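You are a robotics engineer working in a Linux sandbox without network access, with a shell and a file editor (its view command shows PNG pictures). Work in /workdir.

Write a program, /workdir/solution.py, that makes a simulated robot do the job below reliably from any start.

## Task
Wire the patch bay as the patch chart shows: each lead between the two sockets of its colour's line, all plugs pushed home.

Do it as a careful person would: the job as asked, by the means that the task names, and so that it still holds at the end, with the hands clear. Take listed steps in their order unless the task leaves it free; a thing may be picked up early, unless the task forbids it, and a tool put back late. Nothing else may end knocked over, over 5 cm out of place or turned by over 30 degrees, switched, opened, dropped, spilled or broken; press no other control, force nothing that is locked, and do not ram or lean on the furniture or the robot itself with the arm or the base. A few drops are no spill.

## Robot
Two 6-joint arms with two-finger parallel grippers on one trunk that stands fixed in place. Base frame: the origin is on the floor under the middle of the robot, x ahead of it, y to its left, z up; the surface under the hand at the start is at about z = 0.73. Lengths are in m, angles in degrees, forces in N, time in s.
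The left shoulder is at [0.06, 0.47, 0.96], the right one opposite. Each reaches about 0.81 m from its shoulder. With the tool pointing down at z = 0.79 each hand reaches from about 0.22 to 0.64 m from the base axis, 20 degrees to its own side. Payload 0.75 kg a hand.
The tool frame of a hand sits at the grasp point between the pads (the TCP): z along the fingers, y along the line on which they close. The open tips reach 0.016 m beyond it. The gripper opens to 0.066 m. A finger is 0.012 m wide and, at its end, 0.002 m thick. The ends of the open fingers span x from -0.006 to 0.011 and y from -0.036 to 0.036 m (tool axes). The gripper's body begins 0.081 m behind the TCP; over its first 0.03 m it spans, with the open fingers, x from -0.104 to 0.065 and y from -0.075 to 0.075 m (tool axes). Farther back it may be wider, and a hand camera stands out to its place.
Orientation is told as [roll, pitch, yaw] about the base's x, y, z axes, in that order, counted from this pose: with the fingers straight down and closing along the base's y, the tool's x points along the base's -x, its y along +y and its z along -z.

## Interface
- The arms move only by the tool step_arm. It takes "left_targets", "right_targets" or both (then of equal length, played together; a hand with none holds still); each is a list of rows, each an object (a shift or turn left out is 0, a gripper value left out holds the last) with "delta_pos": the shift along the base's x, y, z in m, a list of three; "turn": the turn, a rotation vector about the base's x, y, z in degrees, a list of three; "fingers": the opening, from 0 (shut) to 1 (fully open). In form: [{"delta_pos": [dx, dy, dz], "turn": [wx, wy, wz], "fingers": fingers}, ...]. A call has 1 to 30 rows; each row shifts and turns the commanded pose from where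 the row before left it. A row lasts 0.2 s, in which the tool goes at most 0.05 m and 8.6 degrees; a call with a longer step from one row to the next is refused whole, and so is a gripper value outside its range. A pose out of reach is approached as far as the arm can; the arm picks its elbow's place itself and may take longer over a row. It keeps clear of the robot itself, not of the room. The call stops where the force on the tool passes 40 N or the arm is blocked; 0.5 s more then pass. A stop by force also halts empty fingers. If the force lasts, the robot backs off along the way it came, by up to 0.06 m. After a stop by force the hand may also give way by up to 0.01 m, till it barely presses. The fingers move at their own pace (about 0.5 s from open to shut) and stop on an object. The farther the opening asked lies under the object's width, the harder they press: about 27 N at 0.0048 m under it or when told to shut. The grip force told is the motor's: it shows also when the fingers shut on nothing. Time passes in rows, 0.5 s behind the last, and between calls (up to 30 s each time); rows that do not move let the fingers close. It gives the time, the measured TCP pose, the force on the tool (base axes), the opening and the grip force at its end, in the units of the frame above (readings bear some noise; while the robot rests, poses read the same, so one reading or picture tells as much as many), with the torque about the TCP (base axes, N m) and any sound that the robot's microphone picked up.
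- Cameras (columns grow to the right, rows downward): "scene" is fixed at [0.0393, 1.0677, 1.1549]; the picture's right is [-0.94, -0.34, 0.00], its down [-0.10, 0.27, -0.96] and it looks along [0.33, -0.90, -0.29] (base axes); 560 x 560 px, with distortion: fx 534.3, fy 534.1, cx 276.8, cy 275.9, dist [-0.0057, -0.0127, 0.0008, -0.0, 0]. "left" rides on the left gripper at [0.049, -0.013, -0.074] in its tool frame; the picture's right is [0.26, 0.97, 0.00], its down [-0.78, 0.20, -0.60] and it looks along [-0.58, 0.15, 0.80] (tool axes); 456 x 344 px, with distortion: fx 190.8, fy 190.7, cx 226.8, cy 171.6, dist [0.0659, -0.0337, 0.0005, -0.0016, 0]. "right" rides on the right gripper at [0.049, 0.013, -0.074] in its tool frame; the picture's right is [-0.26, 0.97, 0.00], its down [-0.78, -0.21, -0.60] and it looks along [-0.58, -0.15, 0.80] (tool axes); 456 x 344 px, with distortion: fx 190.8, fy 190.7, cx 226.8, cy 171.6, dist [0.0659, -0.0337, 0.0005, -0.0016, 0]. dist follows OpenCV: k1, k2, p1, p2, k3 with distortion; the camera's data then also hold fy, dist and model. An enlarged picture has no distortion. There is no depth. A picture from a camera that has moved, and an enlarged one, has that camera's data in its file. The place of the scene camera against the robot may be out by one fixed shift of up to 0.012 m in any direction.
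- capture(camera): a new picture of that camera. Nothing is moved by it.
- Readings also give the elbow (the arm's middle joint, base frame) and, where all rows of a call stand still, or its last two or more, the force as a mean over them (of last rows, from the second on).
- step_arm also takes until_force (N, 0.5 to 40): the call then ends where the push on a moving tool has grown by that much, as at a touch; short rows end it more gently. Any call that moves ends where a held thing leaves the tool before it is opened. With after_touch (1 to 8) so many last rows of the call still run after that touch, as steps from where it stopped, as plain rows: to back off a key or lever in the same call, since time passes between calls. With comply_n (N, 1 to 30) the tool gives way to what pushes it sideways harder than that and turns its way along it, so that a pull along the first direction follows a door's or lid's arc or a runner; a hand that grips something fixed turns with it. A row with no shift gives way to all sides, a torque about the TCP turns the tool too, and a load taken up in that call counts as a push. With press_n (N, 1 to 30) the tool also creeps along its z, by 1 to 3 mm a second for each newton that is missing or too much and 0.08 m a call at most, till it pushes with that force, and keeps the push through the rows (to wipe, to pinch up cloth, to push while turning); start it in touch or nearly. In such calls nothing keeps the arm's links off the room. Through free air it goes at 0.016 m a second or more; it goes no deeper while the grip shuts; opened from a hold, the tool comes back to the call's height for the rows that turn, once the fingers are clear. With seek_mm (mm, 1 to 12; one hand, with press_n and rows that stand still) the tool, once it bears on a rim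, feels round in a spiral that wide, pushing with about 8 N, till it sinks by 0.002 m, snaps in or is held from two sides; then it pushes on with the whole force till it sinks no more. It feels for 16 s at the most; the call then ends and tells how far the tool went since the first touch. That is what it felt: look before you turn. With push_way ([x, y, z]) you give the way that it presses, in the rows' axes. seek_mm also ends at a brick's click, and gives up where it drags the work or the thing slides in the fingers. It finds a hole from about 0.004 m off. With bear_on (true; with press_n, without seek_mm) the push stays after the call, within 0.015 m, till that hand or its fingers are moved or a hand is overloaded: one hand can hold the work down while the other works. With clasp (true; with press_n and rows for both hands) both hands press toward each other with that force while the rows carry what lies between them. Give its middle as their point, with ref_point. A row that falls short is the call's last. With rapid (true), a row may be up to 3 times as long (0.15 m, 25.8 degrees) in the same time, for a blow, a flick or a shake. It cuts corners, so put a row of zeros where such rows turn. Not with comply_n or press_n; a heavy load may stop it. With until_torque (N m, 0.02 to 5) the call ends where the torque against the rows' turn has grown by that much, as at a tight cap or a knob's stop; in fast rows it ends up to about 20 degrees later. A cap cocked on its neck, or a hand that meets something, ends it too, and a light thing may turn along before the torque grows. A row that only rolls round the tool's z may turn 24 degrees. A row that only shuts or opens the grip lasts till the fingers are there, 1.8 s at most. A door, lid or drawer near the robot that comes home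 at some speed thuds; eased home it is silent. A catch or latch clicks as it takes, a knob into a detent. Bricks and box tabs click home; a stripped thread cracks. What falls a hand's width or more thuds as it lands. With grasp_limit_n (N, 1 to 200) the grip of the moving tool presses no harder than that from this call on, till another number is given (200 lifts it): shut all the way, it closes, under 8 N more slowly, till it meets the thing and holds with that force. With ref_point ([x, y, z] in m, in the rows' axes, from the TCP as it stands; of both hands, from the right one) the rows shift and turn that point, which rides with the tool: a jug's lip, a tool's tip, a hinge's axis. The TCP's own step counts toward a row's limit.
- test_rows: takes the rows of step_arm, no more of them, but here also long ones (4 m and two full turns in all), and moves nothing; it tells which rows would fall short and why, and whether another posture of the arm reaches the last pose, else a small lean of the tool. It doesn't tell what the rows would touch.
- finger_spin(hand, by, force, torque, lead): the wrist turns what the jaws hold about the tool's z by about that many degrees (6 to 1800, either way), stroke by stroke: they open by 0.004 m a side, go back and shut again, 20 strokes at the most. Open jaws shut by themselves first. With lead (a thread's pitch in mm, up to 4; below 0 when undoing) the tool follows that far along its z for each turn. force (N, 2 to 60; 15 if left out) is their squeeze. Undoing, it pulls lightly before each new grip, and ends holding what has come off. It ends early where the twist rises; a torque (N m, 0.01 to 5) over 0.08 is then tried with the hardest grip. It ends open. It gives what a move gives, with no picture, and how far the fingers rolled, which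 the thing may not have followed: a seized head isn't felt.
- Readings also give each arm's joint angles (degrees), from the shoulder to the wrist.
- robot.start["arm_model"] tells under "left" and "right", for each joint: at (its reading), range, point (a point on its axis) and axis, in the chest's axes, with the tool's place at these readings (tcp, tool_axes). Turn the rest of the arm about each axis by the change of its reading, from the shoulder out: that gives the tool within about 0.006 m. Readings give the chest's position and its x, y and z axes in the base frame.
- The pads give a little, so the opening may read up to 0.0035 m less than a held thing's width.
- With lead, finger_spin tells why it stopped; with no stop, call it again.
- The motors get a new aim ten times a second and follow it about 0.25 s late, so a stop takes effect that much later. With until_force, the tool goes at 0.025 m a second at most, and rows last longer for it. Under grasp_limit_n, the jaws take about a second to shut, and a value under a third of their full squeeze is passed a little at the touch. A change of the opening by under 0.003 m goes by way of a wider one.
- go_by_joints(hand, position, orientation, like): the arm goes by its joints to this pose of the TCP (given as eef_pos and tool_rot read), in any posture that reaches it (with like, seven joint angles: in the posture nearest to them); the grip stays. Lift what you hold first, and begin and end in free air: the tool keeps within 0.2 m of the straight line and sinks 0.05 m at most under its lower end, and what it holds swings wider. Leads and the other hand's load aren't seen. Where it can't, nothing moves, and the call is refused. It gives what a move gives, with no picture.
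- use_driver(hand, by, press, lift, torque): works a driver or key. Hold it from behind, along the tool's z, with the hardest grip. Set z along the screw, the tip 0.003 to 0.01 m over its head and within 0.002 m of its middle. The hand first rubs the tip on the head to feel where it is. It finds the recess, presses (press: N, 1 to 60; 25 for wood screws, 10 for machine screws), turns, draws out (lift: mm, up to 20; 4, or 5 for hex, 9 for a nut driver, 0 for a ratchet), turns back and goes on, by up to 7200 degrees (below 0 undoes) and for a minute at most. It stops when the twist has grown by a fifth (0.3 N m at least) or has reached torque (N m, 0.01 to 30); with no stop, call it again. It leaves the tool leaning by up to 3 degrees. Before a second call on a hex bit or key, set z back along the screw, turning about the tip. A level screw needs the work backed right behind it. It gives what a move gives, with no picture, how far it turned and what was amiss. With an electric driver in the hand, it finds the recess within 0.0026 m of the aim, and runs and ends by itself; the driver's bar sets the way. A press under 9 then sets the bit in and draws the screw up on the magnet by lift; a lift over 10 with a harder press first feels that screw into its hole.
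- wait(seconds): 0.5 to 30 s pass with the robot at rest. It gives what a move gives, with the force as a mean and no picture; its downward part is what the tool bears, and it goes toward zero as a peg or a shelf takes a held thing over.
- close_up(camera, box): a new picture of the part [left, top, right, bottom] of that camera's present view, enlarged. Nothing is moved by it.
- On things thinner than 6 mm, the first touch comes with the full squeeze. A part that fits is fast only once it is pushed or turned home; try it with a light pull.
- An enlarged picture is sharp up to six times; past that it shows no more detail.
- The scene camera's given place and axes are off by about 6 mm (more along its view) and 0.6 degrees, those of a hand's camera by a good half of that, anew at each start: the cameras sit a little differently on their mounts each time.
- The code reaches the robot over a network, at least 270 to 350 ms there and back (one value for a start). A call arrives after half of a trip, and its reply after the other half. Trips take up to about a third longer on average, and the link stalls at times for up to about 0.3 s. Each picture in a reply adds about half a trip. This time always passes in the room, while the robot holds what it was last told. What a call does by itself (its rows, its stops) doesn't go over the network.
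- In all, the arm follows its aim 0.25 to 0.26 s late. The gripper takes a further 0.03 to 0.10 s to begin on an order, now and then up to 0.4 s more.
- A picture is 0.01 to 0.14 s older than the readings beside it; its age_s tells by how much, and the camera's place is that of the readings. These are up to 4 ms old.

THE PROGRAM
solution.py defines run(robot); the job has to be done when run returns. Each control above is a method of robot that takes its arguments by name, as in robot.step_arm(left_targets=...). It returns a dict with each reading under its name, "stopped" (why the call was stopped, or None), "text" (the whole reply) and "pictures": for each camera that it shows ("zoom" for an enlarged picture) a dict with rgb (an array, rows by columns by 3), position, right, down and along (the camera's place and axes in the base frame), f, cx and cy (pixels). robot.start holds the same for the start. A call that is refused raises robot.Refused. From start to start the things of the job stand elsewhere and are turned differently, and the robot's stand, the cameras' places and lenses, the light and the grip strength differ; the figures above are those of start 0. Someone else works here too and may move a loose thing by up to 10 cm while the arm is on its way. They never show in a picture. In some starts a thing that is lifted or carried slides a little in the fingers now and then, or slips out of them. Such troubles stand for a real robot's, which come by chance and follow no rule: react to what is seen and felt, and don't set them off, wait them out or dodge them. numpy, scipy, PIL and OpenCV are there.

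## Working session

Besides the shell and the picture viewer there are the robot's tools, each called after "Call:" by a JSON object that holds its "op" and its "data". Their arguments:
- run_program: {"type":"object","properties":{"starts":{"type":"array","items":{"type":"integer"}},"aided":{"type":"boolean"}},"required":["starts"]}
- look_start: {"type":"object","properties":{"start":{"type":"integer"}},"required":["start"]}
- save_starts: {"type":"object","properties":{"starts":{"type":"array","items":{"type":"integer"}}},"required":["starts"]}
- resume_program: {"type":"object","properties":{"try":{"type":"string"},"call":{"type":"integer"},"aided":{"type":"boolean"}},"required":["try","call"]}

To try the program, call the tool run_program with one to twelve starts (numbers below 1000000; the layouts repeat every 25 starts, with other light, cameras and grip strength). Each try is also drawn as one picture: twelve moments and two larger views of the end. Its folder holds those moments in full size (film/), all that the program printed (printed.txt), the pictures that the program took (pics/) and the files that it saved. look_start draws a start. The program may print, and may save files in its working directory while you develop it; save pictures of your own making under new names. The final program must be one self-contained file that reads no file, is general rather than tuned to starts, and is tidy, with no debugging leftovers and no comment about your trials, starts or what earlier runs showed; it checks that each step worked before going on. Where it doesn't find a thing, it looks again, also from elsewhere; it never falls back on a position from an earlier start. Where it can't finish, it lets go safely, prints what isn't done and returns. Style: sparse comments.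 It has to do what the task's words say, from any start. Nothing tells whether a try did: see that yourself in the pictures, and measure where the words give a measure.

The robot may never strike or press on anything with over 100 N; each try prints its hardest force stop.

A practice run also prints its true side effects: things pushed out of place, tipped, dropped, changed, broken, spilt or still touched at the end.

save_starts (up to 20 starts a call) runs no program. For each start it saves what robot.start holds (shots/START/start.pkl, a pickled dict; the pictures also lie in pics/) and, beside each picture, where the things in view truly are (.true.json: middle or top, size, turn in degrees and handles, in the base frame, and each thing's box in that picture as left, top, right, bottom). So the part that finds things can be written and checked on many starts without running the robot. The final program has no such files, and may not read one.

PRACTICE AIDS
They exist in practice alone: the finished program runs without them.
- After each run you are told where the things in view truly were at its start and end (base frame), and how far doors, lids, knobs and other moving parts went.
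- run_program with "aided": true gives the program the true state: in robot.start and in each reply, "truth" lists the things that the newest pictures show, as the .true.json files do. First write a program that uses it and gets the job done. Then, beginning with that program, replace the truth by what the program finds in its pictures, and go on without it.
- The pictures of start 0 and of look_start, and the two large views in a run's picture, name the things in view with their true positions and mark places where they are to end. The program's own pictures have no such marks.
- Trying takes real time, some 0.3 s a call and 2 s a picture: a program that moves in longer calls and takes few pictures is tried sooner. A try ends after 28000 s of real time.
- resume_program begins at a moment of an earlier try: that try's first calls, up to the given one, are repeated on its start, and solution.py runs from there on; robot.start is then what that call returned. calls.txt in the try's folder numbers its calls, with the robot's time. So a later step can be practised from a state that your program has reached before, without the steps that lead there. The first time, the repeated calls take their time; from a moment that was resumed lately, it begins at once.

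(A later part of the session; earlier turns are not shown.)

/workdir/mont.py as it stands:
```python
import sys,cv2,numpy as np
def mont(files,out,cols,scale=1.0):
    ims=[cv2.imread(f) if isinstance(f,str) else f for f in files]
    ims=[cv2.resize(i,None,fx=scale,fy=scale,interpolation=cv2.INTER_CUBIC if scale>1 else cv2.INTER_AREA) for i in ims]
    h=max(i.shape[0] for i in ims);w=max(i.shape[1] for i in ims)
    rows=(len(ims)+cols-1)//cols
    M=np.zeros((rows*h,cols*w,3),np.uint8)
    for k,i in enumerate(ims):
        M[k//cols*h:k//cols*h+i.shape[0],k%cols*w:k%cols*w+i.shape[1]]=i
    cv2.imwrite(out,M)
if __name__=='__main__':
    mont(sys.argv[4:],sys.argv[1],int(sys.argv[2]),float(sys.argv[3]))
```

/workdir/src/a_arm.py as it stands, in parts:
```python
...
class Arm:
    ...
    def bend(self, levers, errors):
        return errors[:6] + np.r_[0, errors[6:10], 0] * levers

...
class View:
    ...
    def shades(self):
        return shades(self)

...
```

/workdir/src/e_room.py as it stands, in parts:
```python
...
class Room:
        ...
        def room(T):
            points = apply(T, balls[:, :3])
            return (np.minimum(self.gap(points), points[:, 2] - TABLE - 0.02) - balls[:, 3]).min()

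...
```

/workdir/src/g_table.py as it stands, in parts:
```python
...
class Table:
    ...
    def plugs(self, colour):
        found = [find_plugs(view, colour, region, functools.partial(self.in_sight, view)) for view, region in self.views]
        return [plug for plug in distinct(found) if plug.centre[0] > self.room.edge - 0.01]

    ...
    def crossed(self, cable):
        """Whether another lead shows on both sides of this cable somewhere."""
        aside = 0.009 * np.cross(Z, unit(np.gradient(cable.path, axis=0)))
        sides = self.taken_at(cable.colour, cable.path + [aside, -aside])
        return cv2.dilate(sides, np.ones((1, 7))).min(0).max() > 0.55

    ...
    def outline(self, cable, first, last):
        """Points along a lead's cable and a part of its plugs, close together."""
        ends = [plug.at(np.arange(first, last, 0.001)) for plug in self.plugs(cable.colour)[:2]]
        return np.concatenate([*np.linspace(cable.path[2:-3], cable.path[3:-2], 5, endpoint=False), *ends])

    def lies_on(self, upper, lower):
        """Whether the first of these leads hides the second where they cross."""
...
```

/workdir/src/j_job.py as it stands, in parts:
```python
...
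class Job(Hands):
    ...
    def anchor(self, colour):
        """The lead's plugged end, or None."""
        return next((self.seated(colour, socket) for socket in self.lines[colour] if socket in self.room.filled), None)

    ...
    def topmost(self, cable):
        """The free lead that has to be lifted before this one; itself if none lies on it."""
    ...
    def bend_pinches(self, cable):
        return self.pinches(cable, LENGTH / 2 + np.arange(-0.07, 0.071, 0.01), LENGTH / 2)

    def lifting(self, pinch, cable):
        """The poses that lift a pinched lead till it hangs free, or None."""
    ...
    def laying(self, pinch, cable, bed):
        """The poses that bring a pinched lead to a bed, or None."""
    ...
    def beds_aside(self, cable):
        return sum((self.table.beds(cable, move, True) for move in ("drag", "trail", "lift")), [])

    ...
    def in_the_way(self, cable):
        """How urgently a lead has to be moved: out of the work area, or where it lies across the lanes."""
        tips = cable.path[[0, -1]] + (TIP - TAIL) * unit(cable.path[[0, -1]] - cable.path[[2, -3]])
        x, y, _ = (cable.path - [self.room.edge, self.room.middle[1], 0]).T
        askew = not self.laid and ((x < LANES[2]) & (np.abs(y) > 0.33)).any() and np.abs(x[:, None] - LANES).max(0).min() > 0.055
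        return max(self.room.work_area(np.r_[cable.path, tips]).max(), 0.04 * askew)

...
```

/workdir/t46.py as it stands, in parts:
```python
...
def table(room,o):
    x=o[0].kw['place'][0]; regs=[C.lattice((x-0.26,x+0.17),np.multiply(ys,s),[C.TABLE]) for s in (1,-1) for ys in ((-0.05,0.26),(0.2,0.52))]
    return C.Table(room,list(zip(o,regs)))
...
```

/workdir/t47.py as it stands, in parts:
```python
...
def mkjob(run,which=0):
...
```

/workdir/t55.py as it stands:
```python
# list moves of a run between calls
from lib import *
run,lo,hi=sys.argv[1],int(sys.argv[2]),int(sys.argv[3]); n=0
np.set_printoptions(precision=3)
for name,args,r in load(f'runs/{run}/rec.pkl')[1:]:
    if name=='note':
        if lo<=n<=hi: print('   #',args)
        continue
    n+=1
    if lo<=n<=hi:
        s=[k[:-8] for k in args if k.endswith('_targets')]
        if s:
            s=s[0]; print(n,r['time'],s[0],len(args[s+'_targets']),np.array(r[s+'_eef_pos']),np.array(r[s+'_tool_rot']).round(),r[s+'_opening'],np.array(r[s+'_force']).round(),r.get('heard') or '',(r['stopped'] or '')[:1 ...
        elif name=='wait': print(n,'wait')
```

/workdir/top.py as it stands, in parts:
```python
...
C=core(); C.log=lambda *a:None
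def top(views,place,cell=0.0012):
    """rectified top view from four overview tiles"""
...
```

```bash
cd /workdir && python3 sumlog.py 017 && grep -h "haul miss\|relocate\|higher" runs/017_*/log.txt | head -30; python3 top.py v/a.png 2 017_start69:0,E 017_start71:0,E 017_start28:0,E 017_start36:0,E
```

```text
## runs/017_start28
  48    70 purple drag to R 0 0 0 35 0 [ 0.235 -0.49 ] 85 :
  64   107 green drag to L 5 180 15 35 0 [0.21 0.55] -81 : (covered yellow by blue)
  81   141 blue trail to R 0 0 0 67 0 [ 0.135 -0.49 ] 75 :
  99   190 yellow drag to R 1 0 0 120 0 [ 0.045 -0.49 ] 71 :
 115   243 red drag to L 0 180 0 109 0 [0.2 0.35] -109 :
 131   273 white lift to L 5 0 15 35 0 [ 0.13 -0.05] 90 :
 152   326 white lift to R 9 180 30 146 0 [ 0.215 -0.35 ] 60 :
 170   388 white lift to R 24 180 30 123 0 [ 0.215 -0.35 ] 60 :
setbacks {}
## runs/017_start36
  48    69 red drag to L 0 0 0 24 0 [0.15 0.55] -88 :
  64   102 blue drag to R 0 180 0 5 0 [ 0.065 -0.51 ] 88 :
  80   132 yellow drag to R 0 0 0 30 0 [ 0.15 -0.53] 83 :
  96   166 green drag to L 1 0 0 82 0 [0.15 0.37] -86 :
 112   200 white lift to L 1 0 0 35 0 [ 0.1 -0.07] 75 :
 133   253 white drag to R 0 0 0 122 15 [ 0.085 -0.49 ] 87 :
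 149   290 orange lift to L 25 0 0 36 0 [ 0.06 -0.11] 60 :
 171   350 orange 7 R 9 22 0 : p pc snap seat[-14.5 0. ] 0.93 0.8
 214   430 green drag to L 0 0 0 88 0 [0.12 0.49] -80 :
setbacks {'orange': 0}
## runs/017_start69
  50    68 purple drag to R 0 180 0 54 0 [ 0.045 -0.53 ] 51 :
  66   104 green drag to L 1 0 0 32 0 [0.23 0.55] -88 :
  82   137 yellow drag to R 0 180 0 71 0 [ 0.065 -0.49 ] 88 : (covered purple by yellow)
  98   180 yellow trail to R 0 0 0 80 0 [ 0.235 -0.49 ] 90 :
 117   244 red lift to L 14 180 0 93 0 [0.05 0.37] 60 : THUD
 136   289 blue drag to R 0 0 0 102 0 [ 0.07 -0.49] 69 : (covered purple by blue)
 152   324 blue trail to R 1 0 0 107 0 [ 0.075 -0.49 ] 75 : (covered purple by blue)
 171   372 white lift to L 17 180 15 35 0 [0.07 0.03] 60 : (covered purple by blue)
 190   420 white lift to R 0 0 0 132 0 [ 0.155 -0.49 ] 75 :
setbacks {}
## runs/017_start71
  52    74 yellow drag to R 8 180 -15 9 0 [ 0.065 -0.49 ] 92 :
  69   107 green drag to L 8 0 0 40 0 [0.205 0.55 ] -80 :
  85   143 red drag to L 0 180 0 28 0 [0.065 0.55 ] -68 :
 102   179 blue drag to R 0 0 0 22 0 [ 0.15 -0.49] 89 :
 119   215 white lift to L 28 180 15 35 0 [0.04 0.01] 45 :
 138   268 white lift to R 14 180 15 89 0 [ 0.235 -0.31 ] -90 :
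 159   324 orange lift to L 13 180 15 35 0 [ 0.06 -0.07] 60 :
 181   375 orange 7 R 4 22 0 : pc snap seat[-14. 0.5] 0.96 0.82
setbacks {'orange': 0}
[90 t=179.6] haul miss 9.126306791424893 [ 6.5  2.6 -5. ]
[106 t=235.4] haul miss 9.78310544872416 [ 4.9  3.  -5.2]
[161 t=378.4] haul miss 11.043232544335428 [0.8 1.6 4. ]
[180 t=443.6] haul miss 9.873378870307523 [1.9 2.  3.3]
[140 t=282.1] haul miss 15.538786036910171 [ 7.   1.7 -5.6]
[158 t=328.5] haul miss 10.669151798946992 [-11.8  12.2  -5.9]
[181 t=377.1] haul miss 13.339527299629102 [-16.9  -7.4  -9.1]
[182 t=382.9] haul miss 11.161628531036113 [ -8.2 -11.4   0.7]
[106 t=228.7] haul miss 9.605004421753248 [-8.2 -4.1 -3.1]
[162 t=363.0] haul miss 9.519513995230962 [2.2 0.3 3.3]
[147 t=307.2] haul miss 9.12664986066247 [-9.  -0.1 -4.3]
[168 t=356.2] haul miss 10.976042467572201 [-5.9 12.2 -4.2]
[192 t=406.5] haul miss 11.266702959012525 [-11.3  -5.4  -7.9]
```

View /workdir/v/a.png

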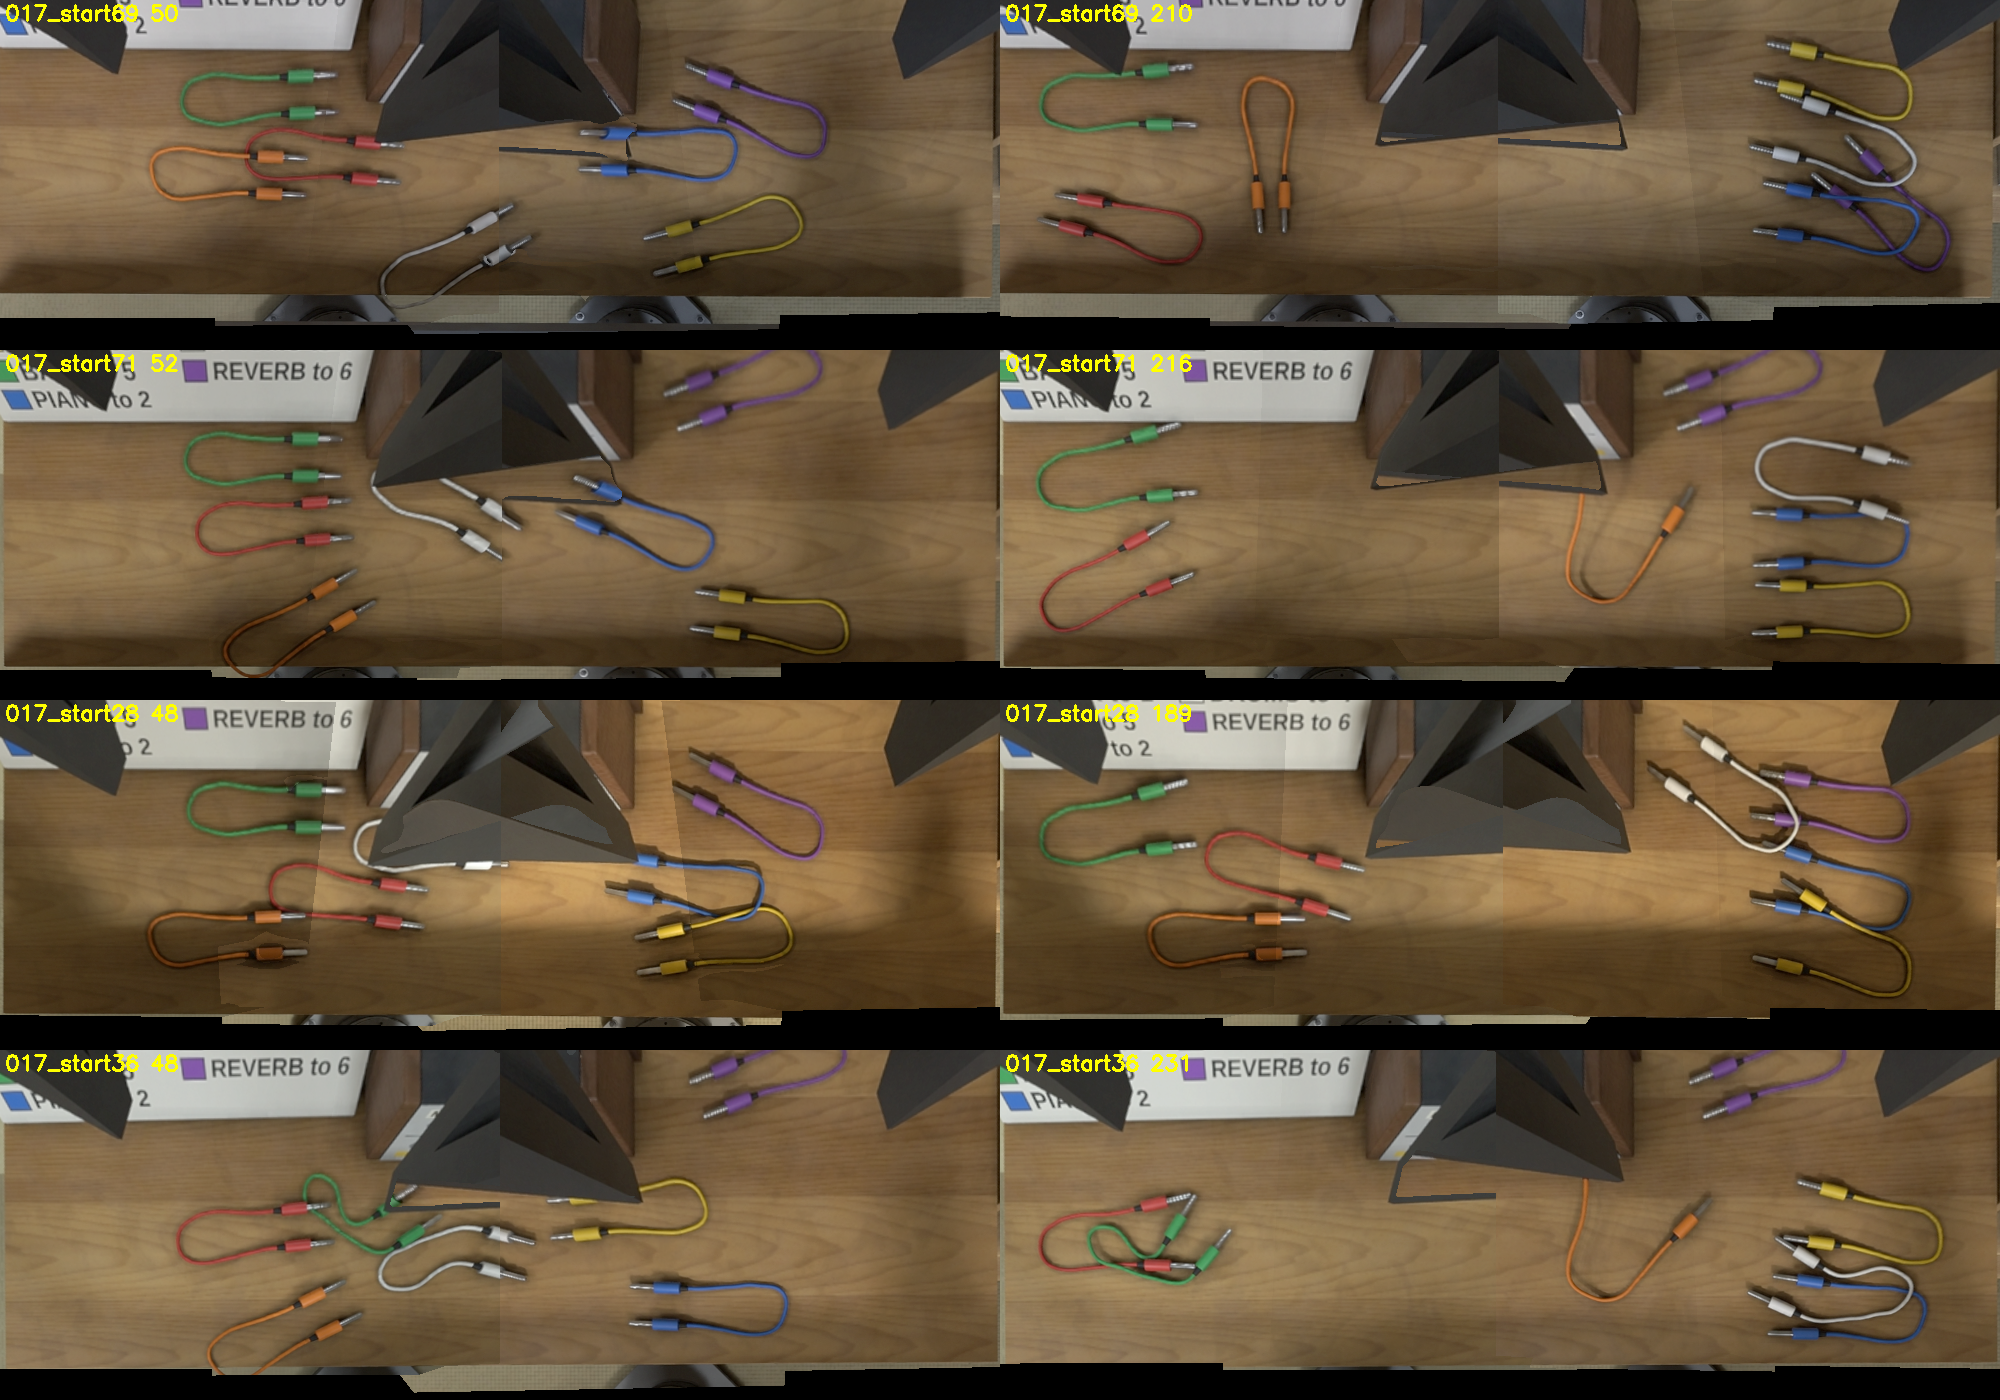

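```bash
cd /workdir && python3 t42.py 017_start69:0-10
```

```text
(no output)
```

View /workdir/v/a.png

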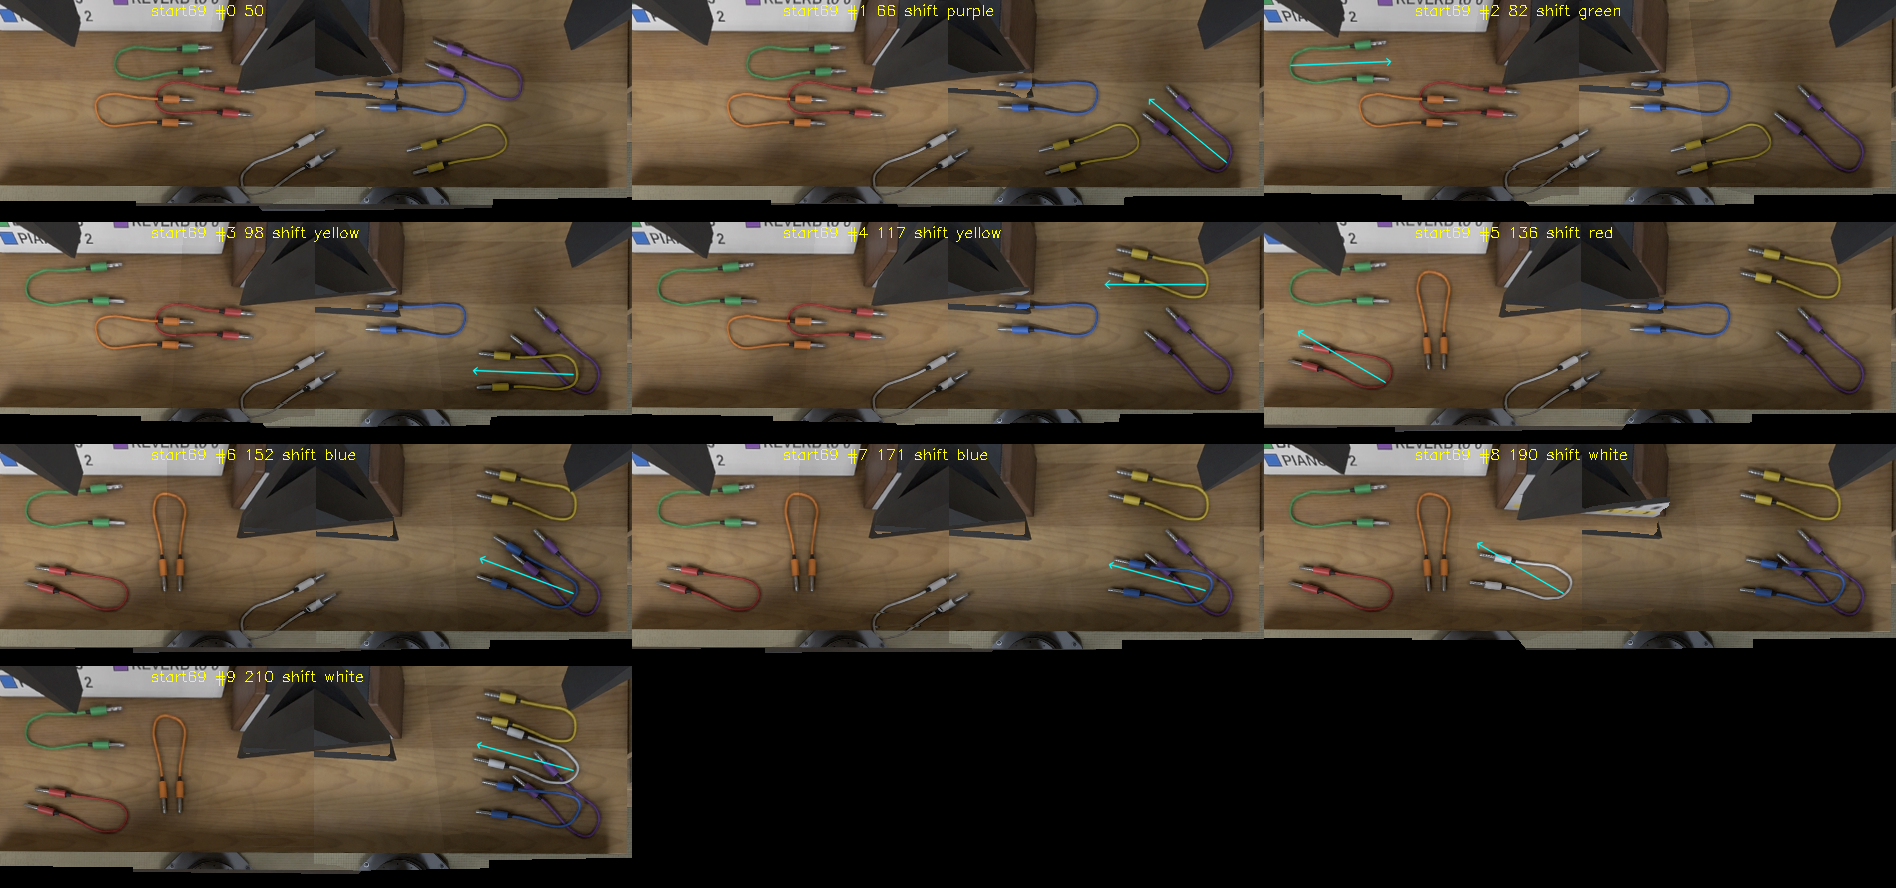

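```bash
cd /workdir && cat > t82.py <<'E'
from t47 import *
run,call,colour=sys.argv[1].split(':')
job=mkjob(run,int(call)); job.laid=[c for c in job.order if job.anchor(c)]
job.room.spare_side=0 if job.laid else -job.sides[job.order[0]]
job.pinch_up=stop; job.pick=stop; job.search=lambda near=None:[]
cable=job.cable(colour); print('edge',job.room.edge,'place',job.bay.place,'urg',job.in_the_way(cable),'score',cable.score,'top',job.topmost(cable).colour, 'crossed', job.table.crossed(cable))
beds=sorted(job.beds_aside(cable),key=lambda b:b.cost)
P=job.bend_pinches(cable); seen=set(); Q=[]
for p in P:
    k=(p.arm.side,p.flip,p.pitch)
    if k not in seen: seen.add(k); Q.append(p); print('pinch',k,round(p.cost),round(p.run,3),'lift',job.lifting(p,cable) is not None)
for move in ('drag','trail','lift'):
    for b in [b for b in beds if b.move==move][:int(sys.argv[2]) if len(sys.argv)>2 else 6]:
        print(move,round(b.cost),(b.bend[:2]-[job.room.edge,job.room.middle[1]]).round(3),round(b.yaw),[(p.arm.side[0],p.flip,p.pitch) for p in Q if job.laying(p,cable,b)])
E
python3 t82.py 017_start69:50:purple; python3 t82.py 017_start36:214:green
```

```text
edge 0.20273945107368496 place [ 0.427 -0.043  0.786 -0.051] urg 1.0 score 0.9612989448200565 top purple crossed False
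pinch ('right', 0, 0) 0 0.135 lift True
pinch ('right', 180, 0) 0 0.135 lift True
pinch ('right', 0, 15) 5 0.135 lift True
pinch ('right', 180, -15) 5 0.135 lift True
pinch ('right', 0, -15) 13 0.145 lift True
pinch ('right', 180, 15) 13 0.145 lift True
pinch ('right', 0, 30) 17 0.145 lift True
pinch ('right', 180, 30) 17 0.145 lift True
drag 42 [ 0.235 -0.49 ] 93 [('r', 0, -15), ('r', 180, 15)]
drag 44 [ 0.24 -0.49] 94 [('r', 180, 15)]
drag 45 [ 0.23 -0.49] 91 [('r', 180, 15)]
drag 47 [ 0.235 -0.53 ] 94 []
drag 47 [ 0.235 -0.51 ] 93 [('r', 180, 15)]
drag 47 [ 0.235 -0.55 ] 94 []
trail 31 [ 0.32 -0.47] 90 []
trail 35 [ 0.325 -0.47 ] 90 []
trail 36 [ 0.32 -0.49] 90 []
trail 38 [ 0.315 -0.47 ] 90 []
trail 39 [ 0.33 -0.47] 90 []
trail 41 [ 0.325 -0.49 ] 90 []
lift 37 [ 0.32 -0.45] 90 []
lift 38 [ 0.32 -0.43] 90 []
lift 38 [ 0.32 -0.41] 90 []
lift 39 [ 0.32 -0.39] 90 []
lift 39 [ 0.32 -0.37] 90 []
lift 40 [ 0.32 -0.47] 90 []
edge 0.26033340158921364 place [0.507 0.068 0.786 0.007] urg 1.0 score 0.9280531384824496 top green crossed False
pinch ('left', 0, 0) 0 0.135 lift True
pinch ('left', 180, 0) 0 0.135 lift True
pinch ('left', 0, 15) 4 0.135 lift True
pinch ('left', 0, -15) 4 0.135 lift True
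pinch ('left', 180, 15) 4 0.135 lift True
pinch ('left', 180, -15) 4 0.135 lift True
pinch ('left', 0, 30) 9 0.135 lift True
pinch ('left', 180, 30) 9 0.135 lift True
drag 91 [0.115 0.49 ] -79 [('l', 0, 0), ('l', 180, 0), ('l', 0, 15), ('l', 0, -15), ('l', 180, 15), ('l', 180, -15), ('l', 180, 30)]
drag 94 [0.12 0.49] -80 [('l', 0, 0), ('l', 180, 0), ('l', 0, 15), ('l', 0, -15), ('l', 180, 15), ('l', 180, -15), ('l', 180, 30)]
drag 94 [0.125 0.49 ] -82 [('l', 0, 0), ('l', 180, 0), ('l', 0, 15), ('l', 0, -15), ('l', 180, 15), ('l', 180, -15), ('l', 180, 30)]
drag 96 [0.13 0.49] -83 [('l', 0, 0), ('l', 180, 0), ('l', 0, 15), ('l', 0, -15), ('l', 180, 15), ('l', 180, -15), ('l', 180, 30)]
drag 97 [0.09 0.49] -73 [('l', 0, 0), ('l', 180, 0), ('l', 0, 15), ('l', 0, -15), ('l', 180, 15), ('l', 180, -15), ('l', 180, 30)]
drag 101 [0.11 0.49] -78 [('l', 0, 0), ('l', 180, 0), ('l', 0, 15), ('l', 0, -15), ('l', 180, 15), ('l', 180, -15), ('l', 180, 30)]
trail 57 [ 0.32 -0.51] 105 []
trail 59 [ 0.325 -0.53 ] 105 []
trail 59 [ 0.32 -0.53] 105 []
trail 60 [ 0.32 -0.55] 105 []
trail 60 [ 0.325 -0.55 ] 105 []
trail 60 [ 0.315 -0.49 ] 105 []
lift 67 [ 0.32 -0.51] 105 []
lift 67 [ 0.325 -0.51 ] 105 []
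lift 68 [ 0.32 -0.53] 105 []
lift 68 [ 0.325 -0.53 ] 105 []
lift 69 [ 0.33 -0.53] 105 []
lift 69 [ 0.32 -0.55] 105 []
```

```bash
cd /workdir && cat t56.py | head -20; python3 t56.py 017_start69 114 124 3; python3 t55.py 017_start69 117 132
```

```text
# pictures of a run between calls:  run lo hi [cols]
from lib import *
from mont import mont
run,lo,hi=sys.argv[1],int(sys.argv[2]),int(sys.argv[3]); n=0; ims=[]; tag=''
skip=sys.argv[5].split(',') if len(sys.argv)>5 else ['over']
for name,args,r in load(f'runs/{run}/rec.pkl')[1:]:
    if name=='note': tag=args; continue
    n+=1
    if lo<=n<=hi and name in('capture','close_up') and tag not in skip:
        im=(255*(list(r['pictures'].values())[0]['rgb'][:,:,::-1]/255.)**0.75).astype('u1').copy()
        cv2.putText(im,f'{n} {tag}',(5,18),0,0.6,(0,255,255),2); ims.append(im)
mont(ims,'v/a.png',int(sys.argv[4]) if len(sys.argv)>4 else 4,0.85)
   # shift
118 256.5 l 10 [0.383 0.262 0.789] [ -1.  -0. -22.] 0.0176 [-7.  3.  2.]  
   # cord
120 259.1 l 5 [0.387 0.259 0.749] [ -1.  -1. -22.] 0.0175 [-3.  4.  8.]  
121 260.3 l 1 [0.387 0.259 0.747] [ -1.  -1. -22.] 0.0028 [-2.  4.  6.]  
122 261.5 l 2 [0.385 0.26  0.76 ] [ -1.   0. -22.] 0.0028 [-1. -1. -6.]  
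123 263.1 l 1 [0.386 0.259 0.761] [ -1.  -0. -22.] 0.0038 [ 3. -2. -4.]  
124 270.2 l 30 [0.342 0.385 1.026] [ 0. -1. 94.] 0.0038 [ 8. -2.  2.] thud 
125 272.2 l 6 [0.34  0.474 1.019] [  0.  -1. 131.] 0.0038 [ 7. -1.  3.]  
126 wait
127 278.9 l 17 [0.252 0.343 0.781] [  0.   0. 132.] 0.0038 [2. 0. 4.]  
128 280.3 l 3 [0.252 0.332 0.755] [  0.   0. 132.] 0.0038 [-3.  5.  3.]  
129 281.5 l 1 [0.253 0.331 0.755] [  0.   0. 132.] 0.0219 [-3.  4.  3.]  
130 282.8 l 2 [0.254 0.328 0.785] [  0.   1. 132.] 0.0219 [-0.  2. -5.]  
131 287.7 l 20 [0.27  0.255 1.092] [ -0.   2. -10.] 0.0219 [-4.  6. -5.]  
132 288.9 l 1 [0.271 0.255 1.092] [ -0.   2. -11.] 0.0659 [-5.  4. -4.]  
   # over
```

View /workdir/v/a.png

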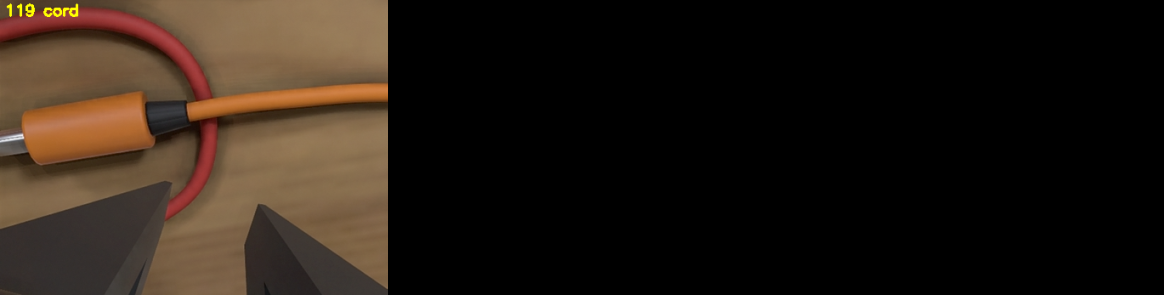

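```bash
cd /workdir && cat > t83.py <<'E'
from t47 import *
import itertools
def crossings(job):
    T=job.table; cs=[c for c in (job.cable(c) for c in job.order if not job.anchor(c)) if c]
    for u,l in itertools.permutations(cs,2):
        points=T.outline(l,-0.012,0.012); up=T.outline(u,C.TAIL,C.TIP)
        gaps=np.linalg.norm(points[:,None,:2]-up[:,:2],axis=2).min(1)
        if gaps.min()<=0.003:
            seen=T.shades(points[gaps<0.015],l.colour); k=seen.sum(1).argmax()
            m=gaps[gaps<0.015]<0.006
            print(u.colour,'on',l.colour,T.lies_on(u,l),'gap',round(gaps.min()*1000,1),'\n  lower',seen[k,m].round(1)[:40],'\n  upper',T.shades(points[gaps<0.015],u.colour)[k,m].round(1)[:40],'\n  gaps ',(gaps[gaps<0.006]*1000).round(1)[:40])
np.set_printoptions(linewidth=250)
for spec in sys.argv[1:]:
    run,call=spec.split(':'); job=mkjob(run,int(call)); print('##',spec); crossings(job)
E
python3 t83.py 017_start69:117 017_start28:48 017_start28:115
```

```text
## 017_start69:117
## 017_start28:48
orange on red False gap 2.5 
  lower [0.7 0.5 0.  0.  1.  0.6 0.4 0.  0.  1.  0.6 0.3 0.  0.  1.  0.6 0.1 0.  0.2 0.7 0.7 0.  0.  0.6] 
  upper [0. 0. 0. 0. 0. 0. 0. 0. 0. 0. 0. 0. 0. 0. 0. 0. 0. 0. 0. 0. 0. 0. 0. 0.] 
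  gaps  [5.7 5.2 4.4 2.8 3.8 5.6 5.1 4.1 2.6 4.6 5.5 4.9 3.8 2.5 5.5 5.4 4.8 3.5 2.6 6.  5.3 4.6 3.1 3.1]
yellow on blue True gap 0.2 
  lower [0.8 0.  0.  0.  0.9 1.  1.  1.  0.6 0.  0.  0.  0.8 1.  1.  0.4 0.  0.  0.  0.8 1.  1.  0.1 0.  0.  0.  1.  1.  0.8 1.  0.  0.  0.  0.3 1.  1.  1. ] 
  upper [0.  0.5 1.  0.  0.  0.  0.  0.  0.  0.9 0.7 0.  0.  0.  0.  0.  1.  0.3 0.  0.  0.  0.  0.  1.  0.  0.  0.  0.  0.  0.  0.  1.  0.  0.  0.  0.  0. ] 
  gaps  [5.2 1.6 1.8 4.  5.3 3.7 0.9 5.6 4.5 1.  2.2 4.3 5.6 2.8 1.7 3.8 0.3 2.7 4.5 5.8 1.9 2.7 3.  0.4 3.2 4.8 5.2 1.1 3.6 5.9 2.3 1.1 3.6 5.1 4.5 0.2 4.6]
blue on yellow True gap 0.2 
  lower [0.9 0.  0.9 1.  1.  1.  1.  1.  0.4 0.  1.  1.  1.  1.  1.  1.  0.  0.  1.  1.  1.  1.  1.  1.  0.  0.  1.  1.  1.  1.  1.  0.  0.2 1.  1.  1.  1. ] 
  upper [0.  0.9 0.  0.  0.  0.  0.  0.  0.  1.  0.  0.  0.  0.  0.  0.  0.  0.5 0.  0.  0.  0.  0.  0.  0.  0.  0.  0.  0.  0.  0.  0.2 0.  0.  0.  0.  0. ] 
  gaps  [4.5 0.2 4.5 5.9 4.6 2.7 0.3 3.8 3.5 1.1 5.2 5.7 4.4 2.2 1.  4.6 2.6 1.9 5.8 5.4 4.  1.6 1.7 5.4 1.6 2.8 5.1 3.5 1.1 2.4 5.4 0.9 3.7 4.9 3.1 0.4 3.1]
## 017_start28:115
yellow on blue True gap 0.3 
  lower [1.  0.4 0.  0.  0.  0.  0.  0.  0.8 1.  1.  0.  0.  0.  0.  0.  0.  0.  1.  1.  1.  1.  0.  0.  0.  0.  0.  0.  0.  1.  1.  1.  0.8 0.  0.  0.  0.  0.  0.  0.6] 
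  upper [0.  0.  1.  1.  1.  0.4 0.  0.  0.  0.  0.  0.  1.  1.  1.  0.1 0.  0.  0.  0.  0.  0.  0.  1.  1.  1.  0.  0.  0.  0.  0.  0.  0.  0.1 1.  1.  1.  0.  0.  0. ] 
  gaps  [5.7 4.5 2.4 0.4 1.6 2.4 3.  3.6 4.2 5.  5.5 4.1 2.  0.3 1.7 2.6 3.1 3.7 4.5 5.7 5.3 5.2 3.7 1.5 0.6 1.9 2.7 3.3 3.8 5.  5.3 5.6 5.  3.2 1.1 0.9 2.1 2.8 3.4 4. ]
blue on yellow False gap 0.3 
  lower [1. 1. 1. 1. 1. 1. 1. 1. 1. 1. 1. 1. 1. 1. 1. 1. 1. 1. 1. 1. 1. 1. 1. 1. 1. 1. 1. 1. 1. 1. 1. 1. 1. 1. 1. 1. 1. 1. 1. 1.] 
  upper [0. 0. 0. 0. 0. 0. 0. 0. 0. 0. 0. 0. 0. 0. 0. 0. 0. 0. 0. 0. 0. 0. 0. 0. 0. 0. 0. 0. 0. 0. 0. 0. 0. 0. 0. 0. 0. 0. 0. 0.] 
  gaps  [4.1 3.6 3.  2.3 1.2 0.7 2.7 4.8 6.  4.  3.4 2.9 2.1 0.9 1.1 3.1 5.  3.8 3.3 2.7 2.  0.6 1.5 3.5 5.3 3.7 3.2 2.6 1.8 0.3 1.8 3.9 5.5 3.6 3.1 2.5 1.6 0.4 2.2 4.3]
```

```bash
cd /workdir && cat > t84.py <<'E'
from t47 import *
ims=[]
for spec in sys.argv[1:]:
    run,call=spec.split(':'); job=mkjob(run,int(call)); cell=0.0008
    im=top(job.o,job.bay.place,cell); p=job.bay.place
    for c in job.order:
        cb=job.cable(c)
        print(c,cb and round(cb.score,2),[round(float(q.score),2) for q in job.table.plugs(c)])
        if cb:
            px=np.c_[(p[1]+0.6-cb.path[:,1])/cell,(p[0]+0.13-cb.path[:,0])/cell]
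            for u,v in px: cv2.circle(im,(int(u),int(v)),1,(255,255,0),-1)
    ims.append(im)
mont(ims,'v/a.png',1,1.0)
E
python3 t84.py 017_start69:117 017_start28:48
```

```text
orange 0.96 [0.75, 0.74]
yellow 0.96 [0.72, 0.69, 0.46]
blue 0.96 [0.83]
purple 0.96 [0.92, 0.89]
red 0.94 [0.89, 0.87]
white 0.67 [0.83, 0.8]
green 0.94 [0.86, 0.84]
orange 0.96 [0.85, 0.67]
yellow 0.93 [0.86, 0.77, 0.53]
blue 0.9 [0.89, 0.7]
purple 0.96 [0.8, 0.77]
red 0.9 [0.88, 0.86]
white 0.62 [0.6]
green 0.96 [0.86, 0.86]
```

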